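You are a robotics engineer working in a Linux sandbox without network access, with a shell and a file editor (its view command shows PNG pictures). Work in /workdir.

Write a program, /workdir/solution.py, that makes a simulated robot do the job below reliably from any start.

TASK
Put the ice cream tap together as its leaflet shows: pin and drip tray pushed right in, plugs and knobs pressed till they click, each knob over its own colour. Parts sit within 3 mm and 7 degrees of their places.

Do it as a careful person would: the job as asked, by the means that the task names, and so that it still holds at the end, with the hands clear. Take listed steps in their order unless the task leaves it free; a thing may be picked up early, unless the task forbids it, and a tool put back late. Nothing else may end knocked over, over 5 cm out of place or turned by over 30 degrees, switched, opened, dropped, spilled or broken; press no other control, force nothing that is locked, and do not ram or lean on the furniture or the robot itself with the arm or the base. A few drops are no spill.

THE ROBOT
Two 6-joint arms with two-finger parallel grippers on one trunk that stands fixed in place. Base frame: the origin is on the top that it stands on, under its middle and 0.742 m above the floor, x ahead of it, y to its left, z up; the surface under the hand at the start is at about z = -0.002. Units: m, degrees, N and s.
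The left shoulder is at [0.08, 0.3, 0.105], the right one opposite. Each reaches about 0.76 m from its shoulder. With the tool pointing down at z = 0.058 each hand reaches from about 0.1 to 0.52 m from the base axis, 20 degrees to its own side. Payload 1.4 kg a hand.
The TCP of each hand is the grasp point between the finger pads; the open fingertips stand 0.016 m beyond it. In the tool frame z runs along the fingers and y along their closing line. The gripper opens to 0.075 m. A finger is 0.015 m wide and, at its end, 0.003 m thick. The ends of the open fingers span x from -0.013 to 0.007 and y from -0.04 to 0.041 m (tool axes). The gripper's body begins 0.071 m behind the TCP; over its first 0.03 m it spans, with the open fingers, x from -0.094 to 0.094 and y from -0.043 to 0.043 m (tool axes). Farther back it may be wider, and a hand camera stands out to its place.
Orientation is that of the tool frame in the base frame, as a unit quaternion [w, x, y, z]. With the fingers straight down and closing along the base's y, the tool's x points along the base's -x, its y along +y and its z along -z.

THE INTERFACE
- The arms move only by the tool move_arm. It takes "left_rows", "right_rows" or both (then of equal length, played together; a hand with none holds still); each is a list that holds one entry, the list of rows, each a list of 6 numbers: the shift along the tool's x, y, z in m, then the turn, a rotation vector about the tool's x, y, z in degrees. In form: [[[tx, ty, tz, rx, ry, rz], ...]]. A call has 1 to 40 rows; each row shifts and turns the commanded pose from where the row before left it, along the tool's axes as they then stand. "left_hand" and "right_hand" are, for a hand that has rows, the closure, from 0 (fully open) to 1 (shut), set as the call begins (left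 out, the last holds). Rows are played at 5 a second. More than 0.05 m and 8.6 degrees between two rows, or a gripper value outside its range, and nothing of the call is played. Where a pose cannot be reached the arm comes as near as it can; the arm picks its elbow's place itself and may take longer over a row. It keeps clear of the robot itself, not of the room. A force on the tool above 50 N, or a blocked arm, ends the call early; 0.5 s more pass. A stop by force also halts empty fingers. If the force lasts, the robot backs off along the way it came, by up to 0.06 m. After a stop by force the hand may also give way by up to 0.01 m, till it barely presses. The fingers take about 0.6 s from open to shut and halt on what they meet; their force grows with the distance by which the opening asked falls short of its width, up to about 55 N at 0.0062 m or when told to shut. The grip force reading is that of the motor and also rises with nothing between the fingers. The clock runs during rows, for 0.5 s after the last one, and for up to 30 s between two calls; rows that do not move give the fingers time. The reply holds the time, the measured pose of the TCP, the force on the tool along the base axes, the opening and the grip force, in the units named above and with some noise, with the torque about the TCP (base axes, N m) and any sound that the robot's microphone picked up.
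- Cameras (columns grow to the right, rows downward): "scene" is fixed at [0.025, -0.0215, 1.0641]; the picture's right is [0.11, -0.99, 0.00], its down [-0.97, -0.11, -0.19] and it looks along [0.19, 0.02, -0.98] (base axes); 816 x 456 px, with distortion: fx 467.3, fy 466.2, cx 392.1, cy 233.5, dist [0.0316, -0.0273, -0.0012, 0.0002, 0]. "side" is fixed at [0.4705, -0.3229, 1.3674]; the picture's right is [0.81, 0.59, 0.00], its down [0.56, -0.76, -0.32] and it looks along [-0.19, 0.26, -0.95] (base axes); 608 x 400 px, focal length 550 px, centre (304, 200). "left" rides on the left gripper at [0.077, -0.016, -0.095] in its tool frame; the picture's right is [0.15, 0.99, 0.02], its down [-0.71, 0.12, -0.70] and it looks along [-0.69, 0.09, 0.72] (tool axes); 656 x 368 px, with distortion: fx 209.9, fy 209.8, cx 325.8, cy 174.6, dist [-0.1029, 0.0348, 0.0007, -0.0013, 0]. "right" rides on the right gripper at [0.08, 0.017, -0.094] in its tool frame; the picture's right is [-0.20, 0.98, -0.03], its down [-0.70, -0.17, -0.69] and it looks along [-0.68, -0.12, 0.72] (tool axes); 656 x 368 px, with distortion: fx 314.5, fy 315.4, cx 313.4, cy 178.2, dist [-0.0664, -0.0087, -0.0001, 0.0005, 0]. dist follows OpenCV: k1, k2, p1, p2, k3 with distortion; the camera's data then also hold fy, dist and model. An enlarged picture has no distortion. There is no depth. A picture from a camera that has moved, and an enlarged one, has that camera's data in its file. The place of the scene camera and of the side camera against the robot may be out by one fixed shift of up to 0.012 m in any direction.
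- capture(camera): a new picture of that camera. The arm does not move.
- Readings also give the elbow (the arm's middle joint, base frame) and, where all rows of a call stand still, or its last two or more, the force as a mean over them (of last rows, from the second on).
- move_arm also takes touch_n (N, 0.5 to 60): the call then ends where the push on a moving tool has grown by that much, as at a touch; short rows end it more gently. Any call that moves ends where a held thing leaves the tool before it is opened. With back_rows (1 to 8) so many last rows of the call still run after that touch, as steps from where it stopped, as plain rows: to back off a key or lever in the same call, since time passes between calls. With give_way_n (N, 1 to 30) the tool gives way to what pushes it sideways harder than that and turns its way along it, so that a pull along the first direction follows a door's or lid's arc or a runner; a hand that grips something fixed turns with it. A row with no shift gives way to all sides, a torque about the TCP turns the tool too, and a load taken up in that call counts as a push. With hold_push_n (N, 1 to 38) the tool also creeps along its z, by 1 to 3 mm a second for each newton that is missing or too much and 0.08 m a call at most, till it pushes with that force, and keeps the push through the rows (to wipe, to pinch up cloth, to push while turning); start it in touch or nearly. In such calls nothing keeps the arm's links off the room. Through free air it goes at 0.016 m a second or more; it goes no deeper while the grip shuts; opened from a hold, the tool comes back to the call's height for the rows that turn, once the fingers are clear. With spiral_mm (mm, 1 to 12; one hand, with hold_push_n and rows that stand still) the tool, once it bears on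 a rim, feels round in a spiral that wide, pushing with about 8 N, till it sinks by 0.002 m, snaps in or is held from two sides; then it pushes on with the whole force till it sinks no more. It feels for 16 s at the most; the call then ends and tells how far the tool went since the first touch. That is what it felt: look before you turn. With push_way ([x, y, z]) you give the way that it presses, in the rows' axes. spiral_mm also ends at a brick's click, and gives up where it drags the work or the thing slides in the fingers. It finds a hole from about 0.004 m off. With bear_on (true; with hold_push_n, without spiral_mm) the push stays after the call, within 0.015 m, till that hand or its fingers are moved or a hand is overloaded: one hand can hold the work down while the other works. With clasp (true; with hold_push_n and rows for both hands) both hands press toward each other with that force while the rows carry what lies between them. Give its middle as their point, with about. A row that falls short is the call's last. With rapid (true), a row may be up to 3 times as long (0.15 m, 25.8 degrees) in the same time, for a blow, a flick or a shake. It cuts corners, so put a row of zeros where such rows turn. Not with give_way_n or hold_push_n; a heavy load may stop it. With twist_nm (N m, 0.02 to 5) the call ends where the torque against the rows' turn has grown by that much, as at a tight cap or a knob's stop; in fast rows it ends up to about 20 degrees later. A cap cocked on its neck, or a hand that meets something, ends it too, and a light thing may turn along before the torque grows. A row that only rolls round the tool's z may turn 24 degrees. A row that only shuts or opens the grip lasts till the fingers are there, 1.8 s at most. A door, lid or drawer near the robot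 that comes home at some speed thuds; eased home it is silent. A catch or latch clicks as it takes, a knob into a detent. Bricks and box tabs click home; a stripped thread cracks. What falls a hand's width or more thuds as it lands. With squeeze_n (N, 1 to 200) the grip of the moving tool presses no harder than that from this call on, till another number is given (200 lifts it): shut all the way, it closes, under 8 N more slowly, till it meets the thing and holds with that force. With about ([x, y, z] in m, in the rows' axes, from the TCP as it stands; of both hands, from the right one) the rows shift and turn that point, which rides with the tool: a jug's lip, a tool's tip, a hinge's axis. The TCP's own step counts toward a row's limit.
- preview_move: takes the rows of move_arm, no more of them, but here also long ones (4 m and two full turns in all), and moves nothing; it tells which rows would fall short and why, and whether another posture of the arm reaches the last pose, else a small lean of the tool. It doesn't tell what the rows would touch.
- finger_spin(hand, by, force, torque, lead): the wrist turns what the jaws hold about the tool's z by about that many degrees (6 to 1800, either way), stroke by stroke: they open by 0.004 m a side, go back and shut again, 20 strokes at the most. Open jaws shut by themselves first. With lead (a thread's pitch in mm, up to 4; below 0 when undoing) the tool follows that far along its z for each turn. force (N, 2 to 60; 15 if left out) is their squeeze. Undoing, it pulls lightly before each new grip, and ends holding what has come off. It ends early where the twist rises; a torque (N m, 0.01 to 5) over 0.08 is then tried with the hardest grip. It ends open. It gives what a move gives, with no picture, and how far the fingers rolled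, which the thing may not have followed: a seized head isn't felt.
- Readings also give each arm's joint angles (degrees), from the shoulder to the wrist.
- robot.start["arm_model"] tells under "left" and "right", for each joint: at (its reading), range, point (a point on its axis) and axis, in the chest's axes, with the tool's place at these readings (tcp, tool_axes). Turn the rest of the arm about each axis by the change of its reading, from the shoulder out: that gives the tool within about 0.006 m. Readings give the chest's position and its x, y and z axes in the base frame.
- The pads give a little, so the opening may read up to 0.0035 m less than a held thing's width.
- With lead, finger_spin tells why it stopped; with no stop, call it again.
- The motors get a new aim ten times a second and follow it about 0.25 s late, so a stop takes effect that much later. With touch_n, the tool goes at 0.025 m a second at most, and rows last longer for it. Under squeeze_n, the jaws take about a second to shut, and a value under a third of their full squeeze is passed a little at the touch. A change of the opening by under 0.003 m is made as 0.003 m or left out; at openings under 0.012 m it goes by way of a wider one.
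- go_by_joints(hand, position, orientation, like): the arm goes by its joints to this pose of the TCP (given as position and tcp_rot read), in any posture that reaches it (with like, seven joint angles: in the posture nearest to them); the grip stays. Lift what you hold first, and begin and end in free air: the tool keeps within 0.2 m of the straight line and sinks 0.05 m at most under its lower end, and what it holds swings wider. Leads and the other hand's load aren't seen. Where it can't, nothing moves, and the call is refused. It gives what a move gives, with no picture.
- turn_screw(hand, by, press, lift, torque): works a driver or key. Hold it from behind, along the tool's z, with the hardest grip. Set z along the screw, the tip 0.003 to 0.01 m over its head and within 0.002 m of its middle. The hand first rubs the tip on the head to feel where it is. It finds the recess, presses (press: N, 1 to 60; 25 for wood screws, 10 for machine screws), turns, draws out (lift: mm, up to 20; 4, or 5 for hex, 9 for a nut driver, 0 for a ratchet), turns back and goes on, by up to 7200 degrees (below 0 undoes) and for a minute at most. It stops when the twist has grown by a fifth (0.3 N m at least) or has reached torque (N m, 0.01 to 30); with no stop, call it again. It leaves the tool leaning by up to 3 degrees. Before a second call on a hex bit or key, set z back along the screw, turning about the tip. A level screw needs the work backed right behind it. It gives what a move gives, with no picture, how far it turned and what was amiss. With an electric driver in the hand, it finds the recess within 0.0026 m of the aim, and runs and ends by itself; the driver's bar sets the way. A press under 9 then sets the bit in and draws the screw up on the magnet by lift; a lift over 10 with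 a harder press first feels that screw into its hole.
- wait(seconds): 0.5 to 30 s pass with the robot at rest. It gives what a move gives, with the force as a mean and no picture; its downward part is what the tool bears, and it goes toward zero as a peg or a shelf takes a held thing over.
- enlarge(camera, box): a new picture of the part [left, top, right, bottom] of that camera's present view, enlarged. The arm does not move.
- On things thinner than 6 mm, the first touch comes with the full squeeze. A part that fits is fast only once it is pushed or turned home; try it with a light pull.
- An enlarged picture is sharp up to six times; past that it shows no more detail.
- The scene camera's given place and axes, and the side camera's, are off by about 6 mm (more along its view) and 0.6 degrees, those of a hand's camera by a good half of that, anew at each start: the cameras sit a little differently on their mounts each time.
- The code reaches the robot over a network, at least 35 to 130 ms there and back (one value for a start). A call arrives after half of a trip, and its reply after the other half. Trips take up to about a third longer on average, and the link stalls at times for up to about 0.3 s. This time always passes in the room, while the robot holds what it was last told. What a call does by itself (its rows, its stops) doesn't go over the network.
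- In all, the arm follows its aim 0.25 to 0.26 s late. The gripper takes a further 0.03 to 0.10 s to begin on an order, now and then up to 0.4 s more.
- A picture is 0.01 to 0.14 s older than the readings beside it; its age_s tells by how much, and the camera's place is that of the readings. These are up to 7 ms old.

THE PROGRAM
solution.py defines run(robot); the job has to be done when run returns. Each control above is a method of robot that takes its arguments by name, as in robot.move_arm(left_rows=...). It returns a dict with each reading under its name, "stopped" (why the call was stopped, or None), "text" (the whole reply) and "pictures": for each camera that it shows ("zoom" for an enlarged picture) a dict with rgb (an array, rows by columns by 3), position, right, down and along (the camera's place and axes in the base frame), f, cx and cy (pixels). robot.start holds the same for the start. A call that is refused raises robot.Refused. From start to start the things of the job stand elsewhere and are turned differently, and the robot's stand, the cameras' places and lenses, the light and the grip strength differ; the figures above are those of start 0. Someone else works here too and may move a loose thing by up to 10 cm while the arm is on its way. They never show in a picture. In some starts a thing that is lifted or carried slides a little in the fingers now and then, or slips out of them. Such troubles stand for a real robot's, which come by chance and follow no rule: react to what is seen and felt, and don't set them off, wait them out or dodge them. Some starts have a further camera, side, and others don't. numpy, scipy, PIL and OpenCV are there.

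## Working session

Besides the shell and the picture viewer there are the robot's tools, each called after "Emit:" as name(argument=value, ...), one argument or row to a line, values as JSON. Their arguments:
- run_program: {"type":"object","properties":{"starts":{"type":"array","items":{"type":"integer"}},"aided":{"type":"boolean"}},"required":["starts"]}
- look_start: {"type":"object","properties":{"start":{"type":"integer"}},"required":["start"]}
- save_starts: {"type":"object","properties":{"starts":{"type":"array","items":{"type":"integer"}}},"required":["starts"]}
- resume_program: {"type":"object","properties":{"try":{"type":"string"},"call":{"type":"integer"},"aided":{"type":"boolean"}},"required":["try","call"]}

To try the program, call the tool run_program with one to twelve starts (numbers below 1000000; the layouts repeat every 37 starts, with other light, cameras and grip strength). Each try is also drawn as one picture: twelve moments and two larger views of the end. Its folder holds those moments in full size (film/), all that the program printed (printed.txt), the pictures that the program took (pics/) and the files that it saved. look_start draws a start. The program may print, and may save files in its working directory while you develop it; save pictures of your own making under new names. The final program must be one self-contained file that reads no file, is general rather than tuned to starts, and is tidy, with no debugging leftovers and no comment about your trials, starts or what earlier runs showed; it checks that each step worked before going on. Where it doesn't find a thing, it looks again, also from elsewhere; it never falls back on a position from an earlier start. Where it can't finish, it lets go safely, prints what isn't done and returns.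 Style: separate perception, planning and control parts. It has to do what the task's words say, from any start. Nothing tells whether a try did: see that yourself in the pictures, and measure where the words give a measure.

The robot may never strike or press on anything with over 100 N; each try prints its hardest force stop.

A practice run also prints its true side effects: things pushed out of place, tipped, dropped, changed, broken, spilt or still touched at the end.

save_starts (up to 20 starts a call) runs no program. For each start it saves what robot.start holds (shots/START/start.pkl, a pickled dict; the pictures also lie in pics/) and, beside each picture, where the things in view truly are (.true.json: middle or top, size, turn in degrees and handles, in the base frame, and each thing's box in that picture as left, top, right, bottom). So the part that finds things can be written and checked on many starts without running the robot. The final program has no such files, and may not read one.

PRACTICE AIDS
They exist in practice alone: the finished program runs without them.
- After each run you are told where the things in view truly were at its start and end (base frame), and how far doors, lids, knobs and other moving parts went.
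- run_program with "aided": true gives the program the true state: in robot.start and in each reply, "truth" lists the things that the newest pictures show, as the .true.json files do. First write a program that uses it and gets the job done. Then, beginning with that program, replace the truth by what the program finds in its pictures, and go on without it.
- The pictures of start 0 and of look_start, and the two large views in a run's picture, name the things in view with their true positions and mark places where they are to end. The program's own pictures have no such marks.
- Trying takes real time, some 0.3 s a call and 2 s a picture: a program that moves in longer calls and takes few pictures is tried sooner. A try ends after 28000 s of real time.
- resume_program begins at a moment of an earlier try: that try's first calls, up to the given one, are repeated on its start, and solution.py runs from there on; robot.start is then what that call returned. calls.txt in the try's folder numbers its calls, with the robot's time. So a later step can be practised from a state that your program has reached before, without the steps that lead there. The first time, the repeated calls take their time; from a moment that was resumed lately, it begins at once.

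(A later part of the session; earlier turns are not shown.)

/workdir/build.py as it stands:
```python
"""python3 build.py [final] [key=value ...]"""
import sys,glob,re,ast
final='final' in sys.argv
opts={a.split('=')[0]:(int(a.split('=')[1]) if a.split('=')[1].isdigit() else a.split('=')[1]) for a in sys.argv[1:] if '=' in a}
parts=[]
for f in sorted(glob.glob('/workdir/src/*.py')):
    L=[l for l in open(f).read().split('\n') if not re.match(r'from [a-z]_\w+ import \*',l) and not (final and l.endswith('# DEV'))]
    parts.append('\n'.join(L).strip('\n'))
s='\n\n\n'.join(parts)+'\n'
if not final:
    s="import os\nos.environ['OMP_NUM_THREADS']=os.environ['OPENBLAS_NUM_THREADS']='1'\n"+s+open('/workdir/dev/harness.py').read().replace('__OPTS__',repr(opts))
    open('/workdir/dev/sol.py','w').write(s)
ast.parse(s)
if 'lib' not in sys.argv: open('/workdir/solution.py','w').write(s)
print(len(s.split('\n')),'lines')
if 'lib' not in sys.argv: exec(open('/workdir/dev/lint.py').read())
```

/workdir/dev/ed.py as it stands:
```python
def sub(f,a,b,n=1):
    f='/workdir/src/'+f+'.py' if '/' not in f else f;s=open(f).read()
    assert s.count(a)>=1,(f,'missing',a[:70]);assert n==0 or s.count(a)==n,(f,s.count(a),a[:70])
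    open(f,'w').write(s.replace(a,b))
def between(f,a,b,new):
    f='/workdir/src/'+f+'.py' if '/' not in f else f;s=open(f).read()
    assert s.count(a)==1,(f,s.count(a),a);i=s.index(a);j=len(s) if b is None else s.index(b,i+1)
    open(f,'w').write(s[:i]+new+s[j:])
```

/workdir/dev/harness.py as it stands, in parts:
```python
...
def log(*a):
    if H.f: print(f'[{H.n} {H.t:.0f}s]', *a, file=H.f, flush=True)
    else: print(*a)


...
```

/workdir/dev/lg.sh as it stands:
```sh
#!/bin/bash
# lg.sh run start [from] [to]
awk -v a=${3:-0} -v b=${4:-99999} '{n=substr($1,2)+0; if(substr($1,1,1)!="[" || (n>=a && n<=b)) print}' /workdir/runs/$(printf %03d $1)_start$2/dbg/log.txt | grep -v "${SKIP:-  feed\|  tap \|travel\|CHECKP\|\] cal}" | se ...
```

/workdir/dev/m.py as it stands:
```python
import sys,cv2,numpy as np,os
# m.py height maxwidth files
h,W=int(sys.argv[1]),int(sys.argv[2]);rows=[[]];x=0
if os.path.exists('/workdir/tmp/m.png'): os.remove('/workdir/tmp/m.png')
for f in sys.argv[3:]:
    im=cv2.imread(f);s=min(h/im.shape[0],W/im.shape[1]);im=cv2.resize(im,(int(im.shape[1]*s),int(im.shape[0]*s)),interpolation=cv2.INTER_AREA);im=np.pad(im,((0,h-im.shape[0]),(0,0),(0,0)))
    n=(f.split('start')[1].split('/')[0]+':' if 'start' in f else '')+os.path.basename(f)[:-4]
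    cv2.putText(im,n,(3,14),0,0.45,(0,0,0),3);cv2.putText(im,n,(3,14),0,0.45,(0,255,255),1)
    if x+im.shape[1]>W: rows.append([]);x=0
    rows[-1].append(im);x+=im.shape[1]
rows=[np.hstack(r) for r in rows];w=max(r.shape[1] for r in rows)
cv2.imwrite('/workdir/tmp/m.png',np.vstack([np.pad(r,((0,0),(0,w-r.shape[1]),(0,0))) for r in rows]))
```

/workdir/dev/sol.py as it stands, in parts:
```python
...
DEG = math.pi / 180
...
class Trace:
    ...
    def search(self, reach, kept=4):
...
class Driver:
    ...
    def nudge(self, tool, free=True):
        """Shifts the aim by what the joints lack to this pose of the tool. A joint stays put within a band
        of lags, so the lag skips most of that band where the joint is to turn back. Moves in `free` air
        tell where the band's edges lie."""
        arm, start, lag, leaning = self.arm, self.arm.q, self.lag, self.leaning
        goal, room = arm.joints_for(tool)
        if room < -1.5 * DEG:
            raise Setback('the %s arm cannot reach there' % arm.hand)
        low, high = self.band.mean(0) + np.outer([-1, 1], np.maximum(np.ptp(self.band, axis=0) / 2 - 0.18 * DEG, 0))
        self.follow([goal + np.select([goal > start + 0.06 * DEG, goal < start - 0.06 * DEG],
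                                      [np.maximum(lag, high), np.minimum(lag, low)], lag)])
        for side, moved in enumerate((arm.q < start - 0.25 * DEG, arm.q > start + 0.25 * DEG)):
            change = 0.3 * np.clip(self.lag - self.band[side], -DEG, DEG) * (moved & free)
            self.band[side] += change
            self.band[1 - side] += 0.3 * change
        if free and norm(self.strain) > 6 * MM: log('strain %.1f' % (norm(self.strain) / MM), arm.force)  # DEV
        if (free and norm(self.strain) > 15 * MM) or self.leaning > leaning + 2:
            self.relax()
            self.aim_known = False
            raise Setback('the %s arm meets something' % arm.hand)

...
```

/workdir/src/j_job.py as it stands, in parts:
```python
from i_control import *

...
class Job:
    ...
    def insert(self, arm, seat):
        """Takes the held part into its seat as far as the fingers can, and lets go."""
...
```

View /workdir/tmp/m.png

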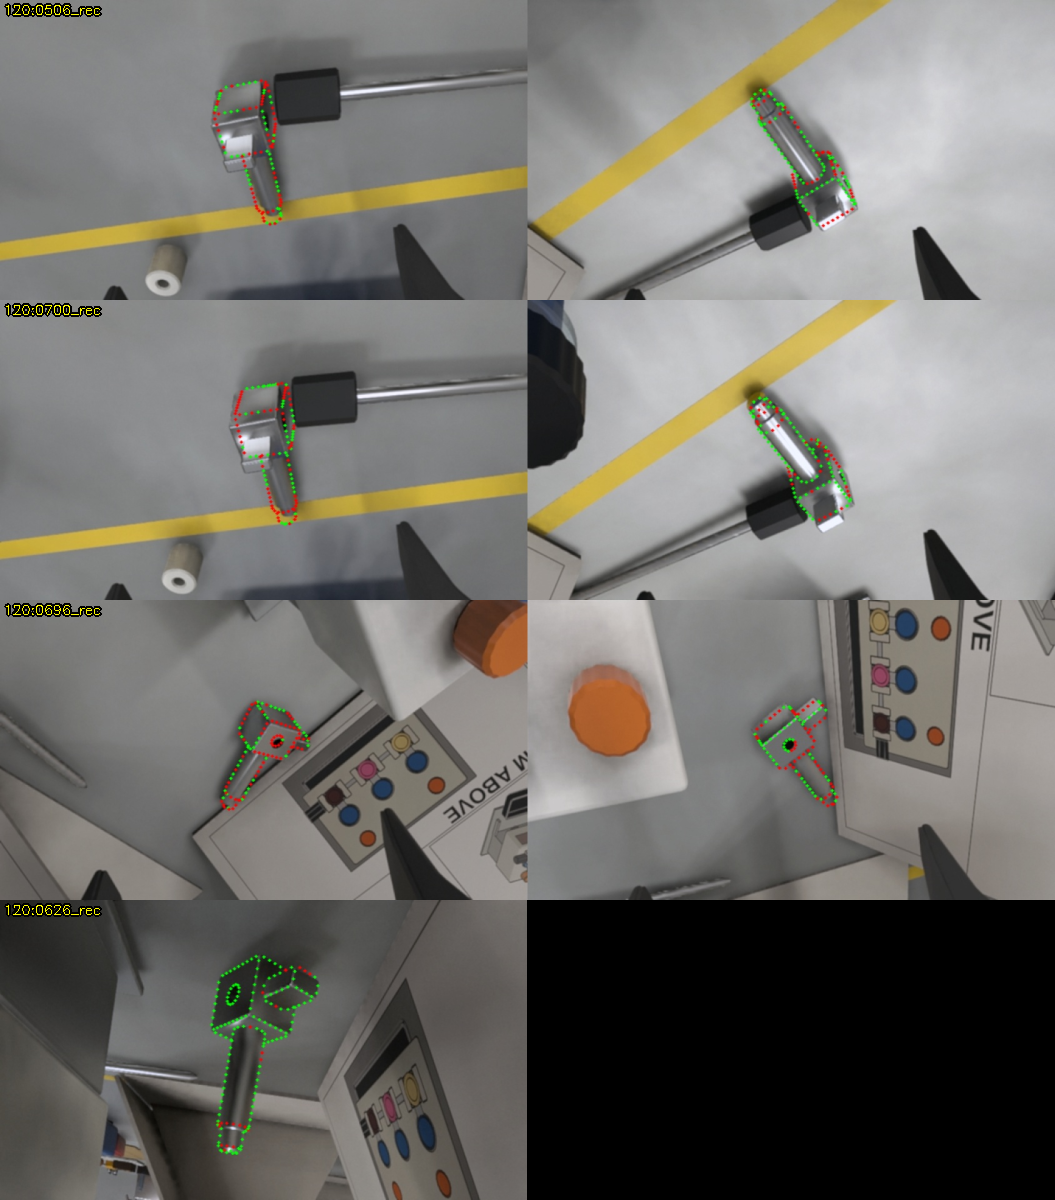

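```bash
cd /workdir && sed -n 625,637p runs/027_start120/dbg/calls.txt | sed 's/| right_position.*chest axes[^|]*//; s/left_tcp_rot[^|]*|//; s/left_torque[^|]*|//; s/left_//g' | cut -c1-330; grep -n "def match_part" -B42 -A32 src/f_table.py
```

```text
625 move_arm t: 1199.0 | position: [0.521, -0.0195, 0.1015] |  force: [0.6, -1.0, 0.9] |  width: 0.0317 | finger_force: 0.0 | joint angles: [23.0, 49.8, 0.0, 51.0, 49.5, 35.7, -52.7] | elbow: [0.2641, 0.214, 0.275] 
626 enlarge 3.14 times; it has an f, cx and cy of its own
627 move_arm t: 1201.9 | position: [0.5246, -0.0593, 0.0768] |  force: [0.4, 0.5, 0.8] |  width: 0.0317 | finger_force: 0.0 | joint angles: [26.7, 55.4, 0.0, 47.1, 43.9, 37.4, -48.4] | elbow: [0.2721, 0.193, 0.2549] 
628 move_arm t: 1202.9 | position: [0.5199, -0.0592, 0.0755] |  force: [-3.7, 0.8, -1.0] |  width: 0.0317 | finger_force: 0.1 | joint angles: [26.9, 55.5, 0.0, 46.8, 45.4, 37.3, -48.7] | elbow: [0.272, 0.1919, 0.254] 
629 move_arm t: 1204.3 | position: [0.5149, -0.0614, 0.0529] |  force: [1.5, 0.7, 1.6] |  width: 0.0317 | finger_force: 0.1 | joint angles: [27.3, 55.7, 0.0, 51.3, 41.3, 37.3, -47.7] | elbow: [0.2719, 0.1911, 0.2541] 
630 move_arm t: 1205.6 | position: [0.5138, -0.0659, 0.0279] |  force: [-4.9, 2.5, 1.2] |  width: 0.0317 | finger_force: 0.0 | joint angles: [27.9, 57.3, 0.0, 53.8, 37.4, 37.9, -47.4] | elbow: [0.274, 0.1869, 0.248] 
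631 move_arm t: 1207.0 | position: [0.5176, -0.0678, 0.035] |  force: [-0.8, 1.2, -0.5] |  width: 0.0317 | finger_force: 0.1 | joint angles: [27.9, 57.3, 0.0, 52.6, 37.5, 37.9, -47.3] | elbow: [0.274, 0.1869, 0.248] 
632 move_arm t: 1208.1 | position: [0.5216, -0.0697, 0.0401] |  force: [2.6, 0.2, -0.7] |  width: 0.0317 | finger_force: 0.0 | joint angles: [27.8, 57.0, 0.0, 52.5, 36.4, 37.9, -47.3] | elbow: [0.2732, 0.187, 0.2489] 
633 move_arm t: 1209.1 | position: [0.5208, -0.0693, 0.0407] |  force: [-3.0, 1.1, -1.2] |  width: 0.0317 | finger_force: 0.1 | joint angles: [27.8, 57.1, 0.0, 52.0, 37.1, 37.7, -47.3] | elbow: [0.2741, 0.1868, 0.2479] 
634 move_arm t: 1210.3 | position: [0.5137, -0.0663, 0.0298] |  force: [2.1, -1.5, 0.9] |  width: 0.0317 | finger_force: 0.0 | joint angles: [27.9, 56.9, 0.0, 54.4, 36.9, 37.7, -47.2] | elbow: [0.2732, 0.187, 0.2489] 
635 move_arm t: 1212.2 | position: [0.5137, -0.0664, 0.0299] |  force: [1.2, 0.2, 1.3] | mean force: [1.74, -0.4, 1.08] |  width: 0.0108 | finger_force: 58.0 | joint angles: [27.9, 56.9, 0.0, 54.3, 36.8, 37.7, -47.0] | elbow: [0.2732, 0.187, 0.2489] 
636 move_arm t: 1213.6 | position: [0.5123, -0.0621, 0.0424] |  force: [-1.2, -0.8, -2.1] |  width: 0.0108 | finger_force: 58.1 | joint angles: [27.5, 57.2, 0.0, 50.4, 42.4, 37.7, -47.5] | elbow: [0.274, 0.1879, 0.2478] 
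637 move_arm t: 1215.1 | position: [0.5188, -0.0587, 0.078] |  force: [-0.3, -0.8, -1.8] |  width: 0.0 | finger_force: 44.2 | joint angles: [26.9, 55.0, 0.0, 47.2, 45.3, 37.4, -48.5] | elbow: [0.2709, 0.1927, 0.2569] | stopped in row 4 (left hand): the held thing left the tool; the commanded pose is now the measured one
179-        logs = np.log(small.mean(2) + 20)
180-        detail = cv2.blur(np.abs(logs - cv2.GaussianBlur(logs, (0, 0), 2)), (5, 5))
181-        return ramp(detail, 0.015, 0.06) * ramp(np.linalg.norm(tint_of(small), axis=2), 0.3, 0.15)
182-
183-    def share(self, test, heights):
184-        """The share of views in which each place passes a test, at each of these heights."""
185-        images = [(test(small) * clear).astype(np.float32) for small, clear in zip(self.small, self.clear)]
186-        return np.array([self.count(images, z) / (self.count(self.clear, z) + 0.7) for z in heights])
187-
188-    def leads(self, kind, taken):
189-        """Places outside those taken where a part of this kind may lie, the likeliest first."""
190-        if kind.colour in TINTS:
191-            share = self.share(lambda small: likeness(small, kind.colour), [0.012])[0]
192-        elif kind.colour == 'black':
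193-            share = self.share(lambda small: ramp(small.max(2) / np.percentile(small, 70), 0.6, 0.4), [0.01])[0]
194-        else:
195-            shares = self.share(self.glitter, [0.008, 0.02, 0.035, 0.05])
196-            share = shares.min(0) + 0.3 * shares[:2].min(0)
197-        share = (share * ~taken).astype(np.float32)
198-        inner, outer = {TRAY: (20, 70), LEVER: (3, 20)}.get(kind, (5, 25))
199-        peak = cv2.GaussianBlur(share, (0, 0), inner * MM / CELL) - cv2.GaussianBlur(share, (0, 0), outer * MM / CELL)
200-        near_bare = ndimage.distance_transform_edt(~self.bare) * CELL < outer * MM + 0.015
201-        cells = np.argwhere((peak == cv2.dilate(peak, disc(7))) & (peak > 0.12) & near_bare & ~taken)
202-        return place_of(cells[np.argsort(-peak[tuple(cells.T)])], self.table)
203-
204-
205-def resting_spread(frame, slide, turn, sink=1.0 * MM, tilt=0.5 * DEG):
206-    """The spread of a part that may slide and turn on the table."""
207-    return np.kron(np.eye(2), frame[:3, :3].T) @ np.diag([slide, slide, sink, tilt, tilt, turn])
208-
209-
210-def open_views(views, point, radius, blockers):
211-    """The views that show most of a ball, the sharpest first."""
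212-    points, rated = point + np.vstack([ring(np.arange(8) * math.pi / 4), 0 * EZ]) * radius, []
213-    for view in views:
214-        eye = view.camera.frame[:3, 3]
215-        shown = view.shows(view.project(points)) & (first_hit(view.gripper + blockers, eye, points - eye) > 1)
216-        if shown.mean() > 0.6:
217-            rated.append((shown.mean() ** 3 * view.focal / norm(point - eye), view))
218-    return [view for _, view in sorted(rated, key=lambda pair: -pair[0])]
219-
220-
221:def match_part(kind, views, place, radius, scale, blockers, rests):
222-    """The part of this kind that best explains the views near a place on the table."""
223-    middle = kind.resting(0, place, 0, scale) @ shift(kind.middle * scale * MM)
224-    radius += 0.025 * (kind is TRAY) + 0.015 * (kind is LEVER and len(rests) > 1)
225-    reach = 10 * MM if kind is TRAY else 3 * MM
226-    matchers = [Matcher(view, middle[:3, 3], radius, 1.3 * kind.radius * MM, 1.2 * MM) for view in views]
227-    guesses = []
228-    for rest in rests:
229-        for yaw in kind.yaws(rest, min(15 * DEG, 6 / kind.radius)):
230-            node = Node(kind.resting(rest, place, yaw, scale), shapes=kind.shapes, scale=scale)
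231-            found = [matcher.best(node, blockers) for matcher in matchers]
232-            guesses.append((sum(score for score, _ in found), node.frame, found))
233-    parts = []
234-    for _, frame, found in sorted(guesses, key=lambda guess: -guess[0])[:4]:
235-        centre = apply(frame, kind.middle * scale * MM)
236-        view, (_, move) = max(zip(views, found), key=lambda pair: pair[1][0])
237-        frame = shift(view.on_level(view.project(centre + move), centre[2]) - centre) @ frame
238-        parts.append(refine_part(Part(kind, frame), views, scale, blockers, reach))
239-    best = max(parts, key=lambda part: part.evidence)
240-    twin = refine_part(Part(kind, best.frame @ kind.twin(scale)), views, scale, blockers, reach)
241-    match_part.all = parts, twin  # DEV
242-    return twin if twin.evidence > best.evidence + 20 * len(views) * (kind is VALVE and best.frame[2, 2] > 0.5) else best
243-
244-
245-def refine_part(part, views, scale, blockers, reach):
246-    node = part.node(scale, resting_spread(part.frame, 10 * MM, 20 * DEG))
247-    for view in views:
248-        view.anchor(0.8 * MM if len(views) > 1 else 0.0)
249-    fit(views, [node] + blockers, reach, 0.4 * MM)
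250-    for view in views:
251-        view.anchor()
252-    return Part(part.kind, node.frame, node.support, node.evidence)
253-
```

```bash
cd /workdir && grep -n "class Kinematics" -A75 src/*.py | sed 's/^src[^ ]*py-[0-9]*-//'; grep -n "def joints_for" -A14 src/e_calibration.py
```

```text
src/a_geometry.py:137:class Kinematics:
    """One arm in closed form. Zero angles: upper arm up, forearm and fingers ahead."""

    USED, ZERO = [0, 1, 3, 4, 5, 6], np.array([0, 0, 90, 0, 90, 0.0])

    def __init__(self, model, chest):
        used, zero = self.USED, self.ZERO
        points = np.array(model['point'], float)[used] + chest
        axes = unit(np.array(model['axis'], float)[used])
        tcp = np.array(model['tcp'], float) + chest
        for j, change in enumerate((zero - np.array(model['at'])[used]) * DEG):
            turn = rot(axes[j] * change)
            points[j + 1:] = (points[j + 1:] - points[j]) @ turn.T + points[j]
            axes[j + 1:] = axes[j + 1:] @ turn.T
            tcp = turn @ (tcp - points[j]) + points[j]
        self.signs = np.sign(axes[range(6), [2, 1, 1, 1, 2, 0]])
        ends = (np.array(model['range'], float)[used] - zero[:, None]) * self.signs[:, None] * DEG
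        self.low, self.high = ends.min(1), ends.max(1)
        self.base = np.array([points[0, 0], points[0, 1], points[1, 2]])
        self.shoulder = points[1, 0] - points[0, 0]
        self.upper = points[2, 2] - points[1, 2]
        self.fore = (points[3] - points[2]) * [1, 0, 1]
        self.wrist = points[4, 0] - points[3, 0]
        self.grip = np.array([points[5, 2] - tcp[2], 0, tcp[0] - points[4, 0]])

    def chain(self, q):
        """Tool poses, and a point on each joint's axis with that axis, for joint angles (..., 6)."""
        q = np.asarray(q, float)
        r1 = rot_about(2, q[..., 0])
        r2 = r1 @ rot_about(1, q[..., 1])
        r3 = r2 @ rot_about(1, q[..., 2])
        r4 = r3 @ rot_about(1, q[..., 3])
        r5 = r4 @ rot_about(2, q[..., 4])
        tool = r5 @ rot_about(0, q[..., 5]) @ rot_about(1, math.pi / 2)
        p2 = self.base + r1[..., 0] * self.shoulder
        p3 = p2 + r2[..., 2] * self.upper
        p4 = p3 + r3 @ self.fore
        p5 = p4 + r4[..., 0] * self.wrist
        points = np.stack([np.broadcast_to(self.base, p2.shape), p2, p3, p4, p5, p5], -2)
        axes = np.stack([r1[..., 2], r1[..., 1], r1[..., 1], r1[..., 1], r4[..., 2], r5[..., 0]], -2)
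        return pose(tool, p5 + tool @ self.grip), points, axes

    def forward(self, q):
        return self.chain(q)[0]

    def jacobian(self, q):
        tool, points, axes = self.chain(q)
        return np.vstack([np.cross(axes, tool[:3, 3] - points).T, axes.T])

    def posture(self, readings, tool):
        """The joint angles that agree best with the joints' rounded readings and the tool's noisy one."""
        q = (np.array(readings)[self.USED] - self.ZERO) * self.signs * DEG
        slopes, noise = self.jacobian(q), np.diag([0.15 * MM] * 3 + [0.07 * DEG] * 3) / (0.03 * DEG)
        expected = self.forward(q)
        miss = np.append((tool - expected)[:3, 3], rotvec(tool[:3, :3] @ expected[:3, :3].T))
        return q + slopes.T @ np.linalg.solve(slopes @ slopes.T + noise ** 2, miss)

    def solve(self, tools, offsets=0.0):
        """Joint angles, less `offsets`, for tool poses (..., 4, 4), and the angle left to the nearest
        limit (below zero where the pose is out of reach)."""
        axes = tools[..., :3, :3]
        centre = tools[..., :3, 3] - axes @ self.grip - self.base
        q1 = np.arctan2(centre[..., 1], centre[..., 0])
        local = rot_about(2, -q1) @ axes
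        q5 = np.arcsin(np.clip(local[..., 1, 2], -1, 1))
        pitch = np.arctan2(-local[..., 2, 2], local[..., 0, 2])
        rest = rot_about(2, -q5) @ rot_about(1, -pitch) @ local
        q6 = np.arctan2(rest[..., 2, 1], rest[..., 1, 1])
        out = np.hypot(centre[..., 0], centre[..., 1]) - self.shoulder - self.wrist * np.cos(pitch)
        up = centre[..., 2] + self.wrist * np.sin(pitch)
        fore, span = norm(self.fore), np.hypot(out, up) + 1e-9
        cosine = (span ** 2 - self.upper ** 2 - fore ** 2) / (2 * self.upper * fore)
        bend = np.arccos(np.clip(cosine, -1, 1))
        q2 = np.arctan2(out, up) - np.arctan2(fore * np.sin(bend), self.upper + fore * np.cos(bend))
        q3 = bend - math.atan2(self.fore[0], self.fore[2])
        q = np.stack([q1, q2, q3, wrap(pitch - q2 - q3), q5, q6], -1) - offsets
62:    def joints_for(self, tools, rounds=2):
63-        """The joint readings at which the tool truly has these poses, and the room left to a limit."""
64-        tools = inverse(self.foot(self.errors)) @ tools
65-        q, room = self.kinematics.solve(tools, self.bend(np.array([0, 0.3, 0, 1, 0, 0]), self.errors))
66-        for _ in range(rounds):
67-            q, room = self.kinematics.solve(tools, self.bend(q, self.errors))
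68-        return q, room
69-
70-    @property
71-    def tool(self):
72-        return self.tool_at(self.q)
73-
74-
75-class Calibration:
76-    """One estimate, with its covariance, of the tap's place, turn and size and of both arms' errors."""
```

```bash
cd /workdir && grep "transfer lever" runs/026_start83/dbg/log.txt | cut -c1-150; ls runs/027_start120/dbg/*map.png runs/026_start83/dbg/*map.png; python3 dev/m.py 520 1560 $(ls runs/027_start120/dbg/*map.png | sed -n '1p;3p;4p')
```

```text
[431 675s] transfer lever [-33.   55.  114.6] right 1.3 lean -30 None
[484 770s] transfer lever [-33.  -55.  114.6] right 2.9 lean 30 None
[534 845s] transfer lever [-33.    0.  114.6] left 12.9 lean 60 (1, array([ 0.24 , -0.135, -0.004]), 0.012018894932398227, 0.01)
[568 900s] transfer lever [-33.    0.  114.6] right 0.8 lean 30 None
runs/026_start83/dbg/0065_map.png
runs/027_start120/dbg/0060_map.png
runs/027_start120/dbg/0370_map.png
runs/027_start120/dbg/0539_map.png
runs/027_start120/dbg/0727_map.png
runs/027_start120/dbg/0808_map.png
runs/027_start120/dbg/0896_map.png
```

View /workdir/tmp/m.png

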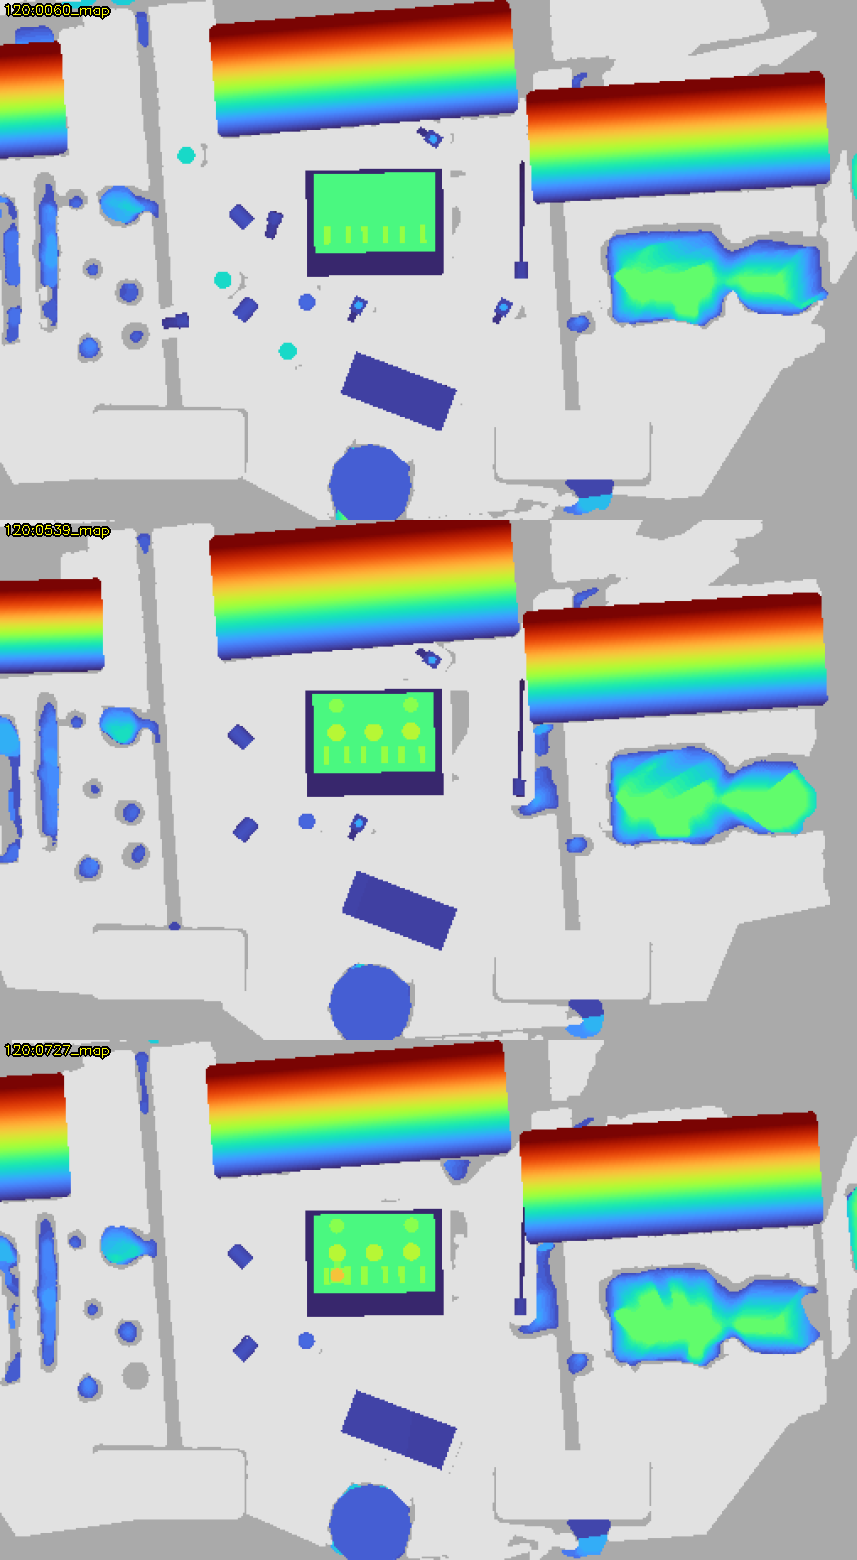

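```bash
cd /workdir && cat > dev/miss.py <<'EOF'
import glob,re,sys,numpy as np
R=[]
for d in sorted(sum([glob.glob('/workdir/runs/%03d_start*'%int(a)) for a in sys.argv[1:]],[])):
    calls={int(l.split()[0]):l for l in open(d+'/dbg/calls.txt') if l[0].isdigit()}
    hand=None
    for l in open(d+'/dbg/log.txt'):
        m=re.search(r'transfer .* (left|right) ([\d.]+)',l)
        if m: hand,cost=m[1],float(m[2])
        m=re.match(r'\[(\d+) .*picked (.*) miss ([\d.]+)',l)
        if m:
            q=eval(re.search(hand+r'_joint angles: (\[[^\]]*\])',calls[int(m[1])])[1])
            R.append((float(m[3]),d[-12:],int(m[1]),m[2],hand,cost,q))
R.sort(reverse=True)
print(len(R),np.percentile([r[0] for r in R],[50,90,97,99]))
for r in R[:14]: print(r)
print()
for r in sorted(R,key=lambda r:r[6][3])[:14]: print(r)
EOF
python3 dev/miss.py 22 23 24 25 26 27; grep -n "def call" -B3 -A25 dev/harness.py | head -70
```

```text
1113 [0.9 1.3 2.2 3.5]
(10.9, '027_start120', 635, 'lever', 'left', 11.7, [27.9, 56.9, 0.0, 54.3, 36.8, 37.7, -47.0])
(6.8, '/026_start78', 119, 'valve', 'left', 7.3, [35.2, 52.9, 0.0, 61.6, 3.2, 35.7, -30.2])
(5.0, '027_start116', 835, 'cocoa knob', 'left', 0.8, [17.6, 16.4, 0.0, 117.5, 9.3, 75.1, -19.0])
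(4.6, '/025_start76', 458, 'lever', 'right', 0.9, [18.6, -3.5, 0.0, 129.6, 25.3, 91.8, 11.5])
(4.4, '/024_start49', 478, 'lever', 'left', 2.2, [51.5, 6.1, 0.0, 123.3, 30.1, 128.9, 54.5])
(4.4, '/024_start44', 893, 'vanilla knob', 'left', 2.1, [26.1, 34.9, 0.0, 80.5, 49.8, 89.4, -3.6])
(4.2, '027_start114', 838, 'cocoa knob', 'left', 2.5, [22.1, 4.9, 0.0, 130.9, 14.2, 64.1, -40.6])
(4.2, '/025_start78', 175, 'valve', 'left', 5.2, [37.7, 52.8, 0.0, 55.5, 18.0, 48.2, -31.5])
(3.9, '/024_start56', 397, 'plug', 'right', 10.2, [27.5, 37.3, 0.0, 78.6, 45.4, 111.8, 56.2])
(3.6, '/026_start86', 127, 'valve', 'right', 6.0, [21.1, 37.9, 0.0, 66.2, 52.6, 79.3, -24.6])
(3.6, '/023_start46', 980, 'drip tray', 'left', 1.1, [72.0, -0.5, 0.0, 131.8, 25.5, 71.9, -32.3])
(3.5, 's/022_start4', 1162, 'drip tray', 'left', 0.7, [62.2, 25.3, 0.0, 96.0, 53.4, 89.6, -21.8])
(3.5, '/023_start56', 886, 'vanilla knob', 'right', 2.0, [28.6, 36.2, 0.0, 80.3, 61.7, 88.7, 18.8])
(3.4, '/026_start89', 212, 'plug', 'left', 4.8, [5.3, 1.9, 0.0, 130.1, 24.4, 93.3, 8.5])

(1.2, '027_start116', 66, 'valve', 'left', 3.4, [22.5, 51.7, 0.0, 48.4, 61.5, 42.6, -64.4])
(1.9, '027_start115', 176, 'valve', 'left', 5.1, [37.3, 55.2, 0.0, 50.0, 22.7, 45.2, -34.8])
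(0.9, '/024_start42', 78, 'valve', 'left', 2.8, [22.5, 50.8, 0.0, 50.4, 59.3, 42.7, -62.8])
(1.2, '/023_start17', 472, 'lever', 'right', 3.1, [40.0, 49.8, 0.0, 52.8, 75.0, 61.3, -90.9])
(1.1, '/026_start91', 415, 'lever', 'right', 3.5, [40.1, 49.9, 0.0, 52.8, 75.1, 61.7, -90.7])
(0.7, '/026_start83', 546, 'lever', 'left', 12.9, [27.7, 57.0, 0.0, 53.0, 37.0, 37.4, -47.1])
(0.6, '/023_start46', 558, 'lever', 'left', 12.0, [28.1, 56.6, 0.0, 53.4, 36.5, 38.2, -46.3])
(2.3, '/025_start54', 226, 'plug', 'right', 7.7, [74.2, 52.7, 0.0, 54.2, 74.8, 93.2, -37.7])
(10.9, '027_start120', 635, 'lever', 'left', 11.7, [27.9, 56.9, 0.0, 54.3, 36.8, 37.7, -47.0])
(0.5, '/025_start79', 66, 'valve', 'left', 2.8, [23.0, 48.3, 0.0, 55.3, 54.6, 44.0, -59.9])
(4.2, '/025_start78', 175, 'valve', 'left', 5.2, [37.7, 52.8, 0.0, 55.5, 18.0, 48.2, -31.5])
(0.9, '/026_start78', 438, 'lever', 'left', 5.6, [50.6, 51.3, 0.0, 56.1, 30.5, 116.6, 29.8])
(0.6, '/024_start41', 69, 'valve', 'left', 4.1, [38.0, 52.2, 0.0, 56.2, 17.2, 47.9, -31.5])
(1.0, '/023_start51', 792, 'cocoa knob', 'right', 3.6, [53.9, 50.8, 0.0, 59.6, 38.7, 121.3, 47.5])
80-        self.calls = open('dbg/calls.txt', 'w')
81-
82-    def __getattr__(self, name):
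83:        def call(**k):
84-            r = getattr(self.robot, name)(**k)
85-            H.n += 1; H.t = r.get('t', H.t); H.pics += name in ('enlarge', 'capture')
86-            print(H.n, name, r['text'].replace('\n', ' | '), file=self.calls, flush=True)
87-            extra = {a: b for a, b in r.items() if not a.startswith(('left_', 'right_', 'chest', 'left joints', 'right joints')) and a not in ('t', 'text', 'pictures') and b}
88-            if extra: log('!!', name, extra)
89-            return r
90-        return call
91-
92-
93-def _spied(name):
94-    plain = getattr(World, name)
95-    def spy(self, *a, **k):
96-        if H.opts.get('spy', 1): dump(name, (slim(self), a, k))
97-        return plain(self, *a, **k)
98-    setattr(World, name, spy)
99-
100-
101-for _name in ('recognise', 'watch_held', 'watch_seated'): _spied(_name)
102-_run = run
103-
104-
105-def run(robot):
106-    cv2.setNumThreads(1)
107-    os.makedirs('dbg', exist_ok=True)
108-    H.f, H.t0, robot = open('dbg/log.txt', 'w'), time.time(), Wrapped(robot)
```

```bash
cd /workdir && f(){ sed -n $2,$3p runs/$1/dbg/calls.txt | sed 's/| right_position.*chest axes[^|]*//; s/left_tcp_rot[^|]*|//; s/left_torque.*left_joint/joint/; s/left_elbow[^|]*//; s/left_//g' | cut -c1-330; }; f 026_start78 109 119; SKIP="tap \|!!" dev/lg.sh 26 78 109 119; f 025_start78 166 175;  SKIP="tap \|!!" dev/lg.sh 25 78 166 175; f 027_start116 825 835; SKIP="tap \|!!" dev/lg.sh 27 116 825 835
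```

```text
109 enlarge 2.47 times; it has an f, cx and cy of its own
110 move_arm t: 226.2 | position: [0.4997, -0.1462, 0.128] |  force: [-4.2, 2.9, -0.8] | joint angles: [33.9, 49.3, 0.0, 59.9, 10.7, 34.0, -31.7] | 
111 move_arm t: 227.3 | position: [0.5005, -0.1488, 0.1261] |  force: [-4.1, 4.3, -0.6] | joint angles: [34.2, 49.6, 0.0, 59.6, 10.6, 35.0, -31.4] | 
112 move_arm t: 228.5 | position: [0.5011, -0.1525, 0.1128] |  force: [0.2, 0.0, 0.9] | joint angles: [34.5, 51.1, 0.0, 59.8, 9.0, 35.0, -31.1] | 
113 move_arm t: 229.5 | position: [0.4995, -0.1553, 0.1013] |  force: [1.8, -0.6, 1.3] | joint angles: [34.8, 51.6, 0.0, 61.7, 6.3, 35.1, -30.8] | 
114 move_arm t: 230.5 | position: [0.4988, -0.1586, 0.0946] |  force: [0.3, 0.1, 1.0] | joint angles: [35.2, 52.4, 0.0, 61.6, 5.6, 35.7, -30.7] | 
115 move_arm t: 231.5 | position: [0.5009, -0.161, 0.093] |  force: [0.5, -0.2, 1.6] | joint angles: [35.2, 52.8, 0.0, 62.1, 3.4, 35.5, -30.5] | 
116 move_arm t: 232.7 | position: [0.4961, -0.1578, 0.0811] |  force: [-3.4, 3.7, -0.3] | joint angles: [35.2, 53.1, 0.0, 62.9, 4.8, 35.4, -30.2] | 
117 move_arm t: 234.2 | position: [0.5, -0.1634, 0.0954] |  force: [-2.0, 1.5, -0.9] | joint angles: [35.5, 52.9, 0.0, 61.4, 3.9, 35.6, -30.4] | 
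118 move_arm t: 235.2 | position: [0.5023, -0.1612, 0.0956] |  force: [3.4, -2.9, 0.7] | joint angles: [35.2, 52.9, 0.0, 61.4, 3.8, 35.6, -30.4] | 
119 move_arm t: 237.1 | position: [0.5026, -0.1621, 0.0959] |  force: [2.1, -0.7, 1.5] | mean force: [2.27, -1.47, 0.66] | joint angles: [35.2, 52.9, 0.0, 61.6, 3.2, 35.7, -30.2] | 
[109 224s] recognise valve 0.68 1.0 [0.497 -0.154 0.036] (0.68, ([0.3, 0.9, 0.1, 0. , 0.1, 1.7]))
[112 228s] feed 12.0 reached 15.4 push 0.4 behind 0.5 [0.6 0.9 -0.9 0.1 0.2 -0.3]
[113 230s] feed 24.0 reached 27.2 push 0.7 behind -0.7 [0.8 -0.7 -1.1 0.2 0.1 -0.2]
[114 230s] feed 34.0 reached 34.7 push 0.6 behind -1.0 [-0.1 -0.9 0.2 0.1 0.4 -0.3]
[115 232s] feed 40.0 reached 37.0 push 1.1 behind 1.6 [-1. 1.5 1.5 -0.1 -0.4 0.6]
[119 237s] picked valve miss 6.8 width 24.4
166 move_arm t: 308.3 | position: [0.5061, -0.1515, 0.1396] |  force: [2.6, -1.4, 1.6] | joint angles: [36.6, 51.2, 0.0, 47.5, 27.1, 47.1, -32.7] | 
167 move_arm t: 309.3 | position: [0.5036, -0.1527, 0.1292] |  force: [3.0, -2.3, 0.1] | joint angles: [36.9, 51.1, 0.0, 49.4, 25.8, 47.3, -32.2] | 
168 move_arm t: 310.5 | position: [0.5045, -0.1546, 0.124] |  force: [1.3, -0.4, 1.5] | joint angles: [37.1, 51.3, 0.0, 50.5, 24.0, 47.9, -32.0] | 
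169 move_arm t: 311.7 | position: [0.5016, -0.1583, 0.1079] |  force: [-0.5, 2.4, 0.7] | joint angles: [37.6, 51.7, 0.0, 53.1, 21.4, 48.2, -31.8] | 
170 move_arm t: 312.8 | position: [0.5022, -0.1589, 0.0987] |  force: [0.8, 0.4, 1.0] | joint angles: [37.6, 52.2, 0.0, 54.3, 19.8, 48.2, -31.7] | 
171 move_arm t: 313.8 | position: [0.5046, -0.161, 0.0903] |  force: [0.8, -0.1, 0.9] | joint angles: [37.6, 53.3, 0.0, 54.4, 18.3, 47.9, -31.7] | 
172 move_arm t: 314.8 | position: [0.5027, -0.1604, 0.0893] |  force: [2.3, -2.3, 0.3] | joint angles: [37.6, 53.2, 0.0, 54.4, 18.9, 48.0, -31.6] | 
173 move_arm t: 315.8 | position: [0.5019, -0.1605, 0.0881] |  force: [1.3, -1.3, -0.9] | joint angles: [37.7, 53.2, 0.0, 54.7, 18.9, 48.0, -31.6] | 
174 move_arm t: 316.8 | position: [0.502, -0.1606, 0.0889] |  force: [3.9, -2.0, -0.2] | joint angles: [37.8, 53.0, 0.0, 54.9, 18.7, 48.3, -31.5] | 
175 move_arm t: 318.6 | position: [0.502, -0.1606, 0.0888] |  force: [5.5, -3.2, 0.0] | mean force: [5.13, -3.71, 0.5] | joint angles: [37.7, 52.8, 0.0, 55.5, 18.0, 48.2, -31.5] | 
[168 310s] feed 12.0 reached 8.2 push 1.8 behind 4.8 [-0.8 1.5 0.9 -0.3 -0.2 0.2]
[169 312s] feed 24.0 reached 24.5 push 1.7 behind 2.6 [-0.4 -1.7 0.5 -0. 0.2 -0. ]
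[170 313s] feed 34.0 reached 33.7 push 1.5 behind 3.0 [0.6 -1.1 -0.7 0. 0.3 -0.2]
[171 314s] feed 40.0 reached 42.4 push 1.3 behind 2.0 [0.4 1.2 -0.4 0.1 -0.1 -0. ]
[175 319s] picked valve miss 4.2 width 24.4
825 move_arm t: 1324.3 | position: [0.4466, 0.1517, 0.0535] |  force: [0.2, 0.1, 1.5] | joint angles: [16.9, 11.3, 0.0, 114.2, 18.4, 74.8, -19.6] | 
826 enlarge 3.11 times; it has an f, cx and cy of its own
827 move_arm t: 1325.5 | position: [0.4458, 0.152, 0.052] |  force: [-0.8, -0.7, 1.4] | joint angles: [16.9, 11.3, 0.0, 114.5, 18.1, 74.7, -19.5] | 
828 move_arm t: 1326.7 | position: [0.4485, 0.1493, 0.0408] |  force: [0.3, 0.3, 1.4] | joint angles: [17.1, 13.1, 0.0, 115.0, 16.0, 74.8, -19.0] | 
829 move_arm t: 1327.8 | position: [0.4493, 0.1484, 0.028] |  force: [0.5, 0.1, 1.5] | joint angles: [17.2, 14.5, 0.0, 116.5, 13.0, 74.8, -19.0] | 
830 move_arm t: 1329.0 | position: [0.4498, 0.1464, 0.0175] |  force: [0.3, 0.1, 0.8] | joint angles: [17.5, 15.8, 0.0, 117.6, 10.5, 74.9, -18.8] | 
831 move_arm t: 1330.0 | position: [0.449, 0.1459, 0.0119] |  force: [-0.2, 0.4, 1.4] | joint angles: [17.8, 16.5, 0.0, 117.7, 10.1, 75.4, -18.8] | 
832 move_arm t: 1330.9 | position: [0.4501, 0.1472, 0.0114] |  force: [1.7, -0.7, 1.1] | joint angles: [17.4, 16.4, 0.0, 118.4, 9.0, 75.0, -18.7] | 
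833 move_arm t: 1331.9 | position: [0.4528, 0.1463, 0.015] |  force: [-3.7, 0.0, 0.3] | joint angles: [17.4, 16.5, 0.0, 117.4, 9.7, 75.1, -18.8] | 
834 move_arm t: 1332.8 | position: [0.4546, 0.146, 0.0158] |  force: [-0.6, -0.5, 0.0] | joint angles: [17.4, 16.5, 0.0, 117.4, 9.3, 75.1, -19.0] | 
835 move_arm t: 1334.6 | position: [0.4541, 0.145, 0.016] |  force: [2.9, -0.6, 0.7] | mean force: [1.97, -0.58, 0.18] | joint angles: [17.6, 16.4, 0.0, 117.5, 9.3, 75.1, -19.0] | 
[825 1324s] travel left [0, 4, 2] [-17. 12. 24. 19. -15. 20.] lack [0. 0.3 -0.2 0.1 -0.1 -0.1]
[826 1324s] recognise cocoa knob 0.7 -0.0 [0.462 0.147 0.009] (0.7, ([0.2, -0.4, 0.5, -0.4, 0. , -0. ]))
[828 1327s] feed 12.0 reached 12.3 push -0.0 behind 0.8 [-0.5 1.2 0.3 0.1 0.2 -0.2]
[829 1328s] feed 24.0 reached 25.2 push 0.0 behind 1.5 [0.1 1.1 -0.1 0.1 0.1 -0.1]
[830 1329s] feed 34.0 reached 35.8 push -0.6 behind 1.3 [0. -0.1 -0. 0.1 -0. -0.1]
[831 1330s] feed 40.0 reached 41.3 push 0.0 behind 1.4 [0.9 -1. -0.6 0. 0.6 0. ]
[835 1335s] picked cocoa knob miss 5.0 width 31.6
```

```bash
cd /workdir && sed -n 1,78p dev/harness.py | grep -v "^$" | cut -c1-200 | head -75; sed -n 105,140p dev/harness.py
```

```text
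# ---- DEV harness ----
import pickle, os, sys, time, traceback, types, gzip
np.set_printoptions(precision=3, suppress=True, linewidth=220)
H = types.SimpleNamespace(n=0, t=0.0, f=None, t0=time.time(), pics=0, opts=__OPTS__, seats=0)
def log(*a):
    if H.f: print(f'[{H.n} {H.t:.0f}s]', *a, file=H.f, flush=True)
    else: print(*a)
class _P(pickle.Pickler):
    def persistent_id(self, o):
        if isinstance(o, Kind): return ('kind', o.name)
        if isinstance(o, Wrapped): return ('robot', 0)
        if isinstance(o, type) and globals().get(o.__name__) is o and o.__module__ == World.__module__: return ('cls', o.__name__)
        return None
    def reducer_override(self, o):
        if isinstance(o, np.ndarray) and o.dtype == np.float32 and o.ndim == 3 and o.shape[2] == 3 and o.size > 50000:
            return np.asarray, (o.astype(np.float16), 'float32')
        return NotImplemented
class _U(pickle.Unpickler):
    def persistent_load(self, k):
        return {x.name: x for x in STOCK}[k[1]] if k[0] == 'kind' else None if k[0] == 'robot' else globals()[k[1]]
def dump(tag, o):
    if H.f:
        with open(f'dbg/{H.n:04d}_{tag}.pkl', 'wb') as f: _P(f).dump(o)
def undump(path):
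    return _U(open(path, 'rb')).load()
def slim(world):
    w = copy.copy(world)
    if w.overview: w.overview = types.SimpleNamespace(blockers=w.overview.blockers, boards=getattr(w.overview, "boards", []))
    return w
def checkpoint(job):
    o = job.world.overview
    job.world.overview = slim(job.world).overview
    job.at = H.t
    dump('ck', job)
    job.world.overview = o
    log('CHECKPOINT real %.0f cpu %.0f pics %d' % (time.time() - H.t0, time.process_time(), H.pics))
    if H.seats >= H.opts.get('stop', 999) or H.t > H.opts.get('tmax', 2600): raise SystemExit
    H.seats += 1
def show(tag, views, nodes):
    if not H.f and not H.opts.get('show'): return
    out = []
    for view in views:
        im = np.ascontiguousarray(np.clip(view.rgb[..., ::-1], 0, 255).astype(np.uint8))
        for node in nodes:
            if node.traced:
                t = Trace(view, node, nodes, 1.2 * MM)
                if len(t.points): t.measure(0.4 * MM)
                for p, f in zip(t.pixels, t.fit): cv2.circle(im, tuple(int(x) for x in p * 16), 22, (0, 255, 0) if f > .25 else (0, 0, 255), -1, cv2.LINE_AA, 4)
        out.append(cv2.resize(im, None, fx=480 / im.shape[0], fy=480 / im.shape[0], interpolation=cv2.INTER_AREA)[:480])
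    cv2.imwrite(f'dbg/{H.n:04d}_{tag}.jpg' if H.f else H.opts['show'], np.hstack(out))
def show_map(world):
    h = world.heights()
    im = cv2.applyColorMap(np.clip(h / .28 * 255, 0, 255).astype(np.uint8), cv2.COLORMAP_TURBO)
    im[h < .002] = 225; im[(h < .002) & world.covered] = 170
    cv2.imwrite(f'dbg/{H.n:04d}_map.png' if H.f else 'tmp/m.png', im[60:368, 72:580][::-1, ::-1])
class Wrapped:
    def __init__(self, robot):
def run(robot):
    cv2.setNumThreads(1)
    os.makedirs('dbg', exist_ok=True)
    H.f, H.t0, robot = open('dbg/log.txt', 'w'), time.time(), Wrapped(robot)
    try:
        if H.opts.get('resume') and robot.start['t'] > 1:
            paths = ['/workdir/runs/%03d_start%d/dbg/%04d_ck.pkl' % tuple(map(int, p.split(':'))) for p in H.opts['resume'].split(',')]
            job, path = min(((undump(p), p) for p in paths), key=lambda jp: sum(norm(a.read[:3, 3] - robot.start[a.hand + '_position']) for a in jp[0].world.arms) if 'left_position' in robot.start else abs(getattr(jp[0], 'at', 0) - robot.start['t']))
            H.n = 0 + int(os.path.basename(path)[:4])
            log('resumed', path, robot.start['t'], list(robot.start))
            for d in job.drivers.values(): d.robot = robot; d.leaning = 0
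            job.robot = robot
            for old, new in zip(sum(job.steps, []), sum(leaflet_steps(job.world.flavours), [])):
                old.__dict__.update({k: v for k, v in new.__dict__.items() if k not in old.__dict__ or k not in ('part', 'done', 'clicked')})
            if 'left_position' in robot.start: job.world.note(robot.start)
            try:
                job.assemble(); job.finish()
            except Setback as e:
                job.note_setback(e)
                if H.opts.get('go', 1): job.work()
        else:
            _run(robot)
    except SystemExit:
        pass
    except Exception:
        log(traceback.format_exc()); print(traceback.format_exc().strip().split("\n")[-1])
    log('END real %.0f cpu %.0f pics %d' % (time.time() - H.t0, time.process_time(), H.pics))
```

```bash
cd /workdir && cat > /tmp/e3.py <<'EOF'
import sys; sys.path.insert(0,'/workdir/dev')
from ed import *
sub('i_control','''        for side, moved in enumerate((arm.q < start''','''        log('  nudge', *[(v / DEG).round(2).tolist() for v in (start, goal - start, arm.q - start, lag, self.lag, *self.band)], free)  # DEV
        for side, moved in enumerate((arm.q < start''')
EOF
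python3 /tmp/e3.py; sed -i 's/^            if extra: log(.!!., name, extra)/            extra.pop("head pan, tilt", 0)\n            if extra: log("!!", name, extra)\n            if H.n > H.opts.get("calls", 1e9): raise SystemExit/' dev/harness.py; sed -i 's/SKIP:-  feed/SKIP:-  nudge\\|  feed/' dev/lg.sh; python3 build.py resume=27:120:622 calls=640 go=0; sed -n 620,624p runs/027_start120/calls.txt
```

```text
3026 lines
620 1186.9 s move_arm
621 1187.0 s enlarge
622 1187.2 s enlarge
623 1193.3 s move_arm
624 1197.5 s move_arm
```

Emit:
resume_program(
  try="027_start120",
  call=622,
)

```text
start 120: the program ran to its end; ended at 1213 s after 15 calls; force stops 0; side effects: none; picture: runs/028_start120/film.png
truly, at the start (base frame, m): draw valve middle [0.193, 0.127, 0.039], turned -1.0 degrees; draw lever middle [0.26, -0.187, 0.028], turned 61.0 degrees; draw valve middle [0.477, 0.285, 0.039], turned -156.0 degrees; draw lever middle [0.516, -0.073, 0.028], turned -33.0 degrees; draw valve middle [0.295, 0.226, 0.039], turned 172.0 degrees; draw lever middle [0.259, 0.027, 0.028], turned 64.0 degrees; pivot pin middle [0.396, -0.213, 0.003], turned -178.0 degrees; drip tray middle [0.139, -0.038, 0.006], turned 71.0 degrees; lever knob middle [0.252, 0.191, 0.009], turned -40.0 degrees; lever knob middle [0.266, 0.102, 0.013], turned 125.0 degrees; lever knob middle [0.389, 0.202, 0.009], turned 47.0 degrees; bleed plug middle [0.231, 0.294, 0.007], turned 102.0 degrees; bleed plug middle [0.378, 0.154, 0.007], turned 165.0 degrees; thumb nut middle [0.317, -0.366, 0.097], turned -86.0 degrees; sump filter middle [0.4, 0.384, 0.026], turned 91.0 degrees; pump roller middle [0.344, -0.423, 0.053], turned 94.0 degrees
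truly, at the end (base frame, m): draw valve middle [0.405, -0.051, 0.102], turned -105.0 degrees; draw lever middle [0.302, -0.242, 0.013], turned 7.0 degrees; draw valve middle [0.402, 0.005, 0.102], turned -129.0 degrees; draw lever middle [0.515, -0.15, 0.015], turned 18.0 degrees; draw valve middle [0.4, 0.06, 0.102], turned -154.0 degrees; draw lever middle [0.374, 0.059, 0.143], turned -88.0 degrees; pivot pin middle [0.4, -0.211, 0.003], turned -180.0 degrees; drip tray middle [0.139, -0.038, 0.006], turned 71.0 degrees; lever knob middle [0.252, 0.191, 0.009], turned -40.0 degrees; lever knob middle [0.266, 0.102, 0.013], turned 125.0 degrees; lever knob middle [0.389, 0.202, 0.009], turned 47.0 degrees; bleed plug middle [0.44, 0.061, 0.108], turned 92.0 degrees; bleed plug middle [0.444, -0.049, 0.108], turned -177.0 degrees; ice cream tap middle [0.386, 0.004, 0.064], turned -88.0 degrees; leaflet middle [0.636, 0.03, 0.129], turned -84.0 degrees; pump roller middle [0.244, -0.303, 0.008], turned 83.0 degrees
Setback: the left arm was stopped: stopped in row 4 (left hand): the held thing left the tool; the commanded pose is now the measured one
```

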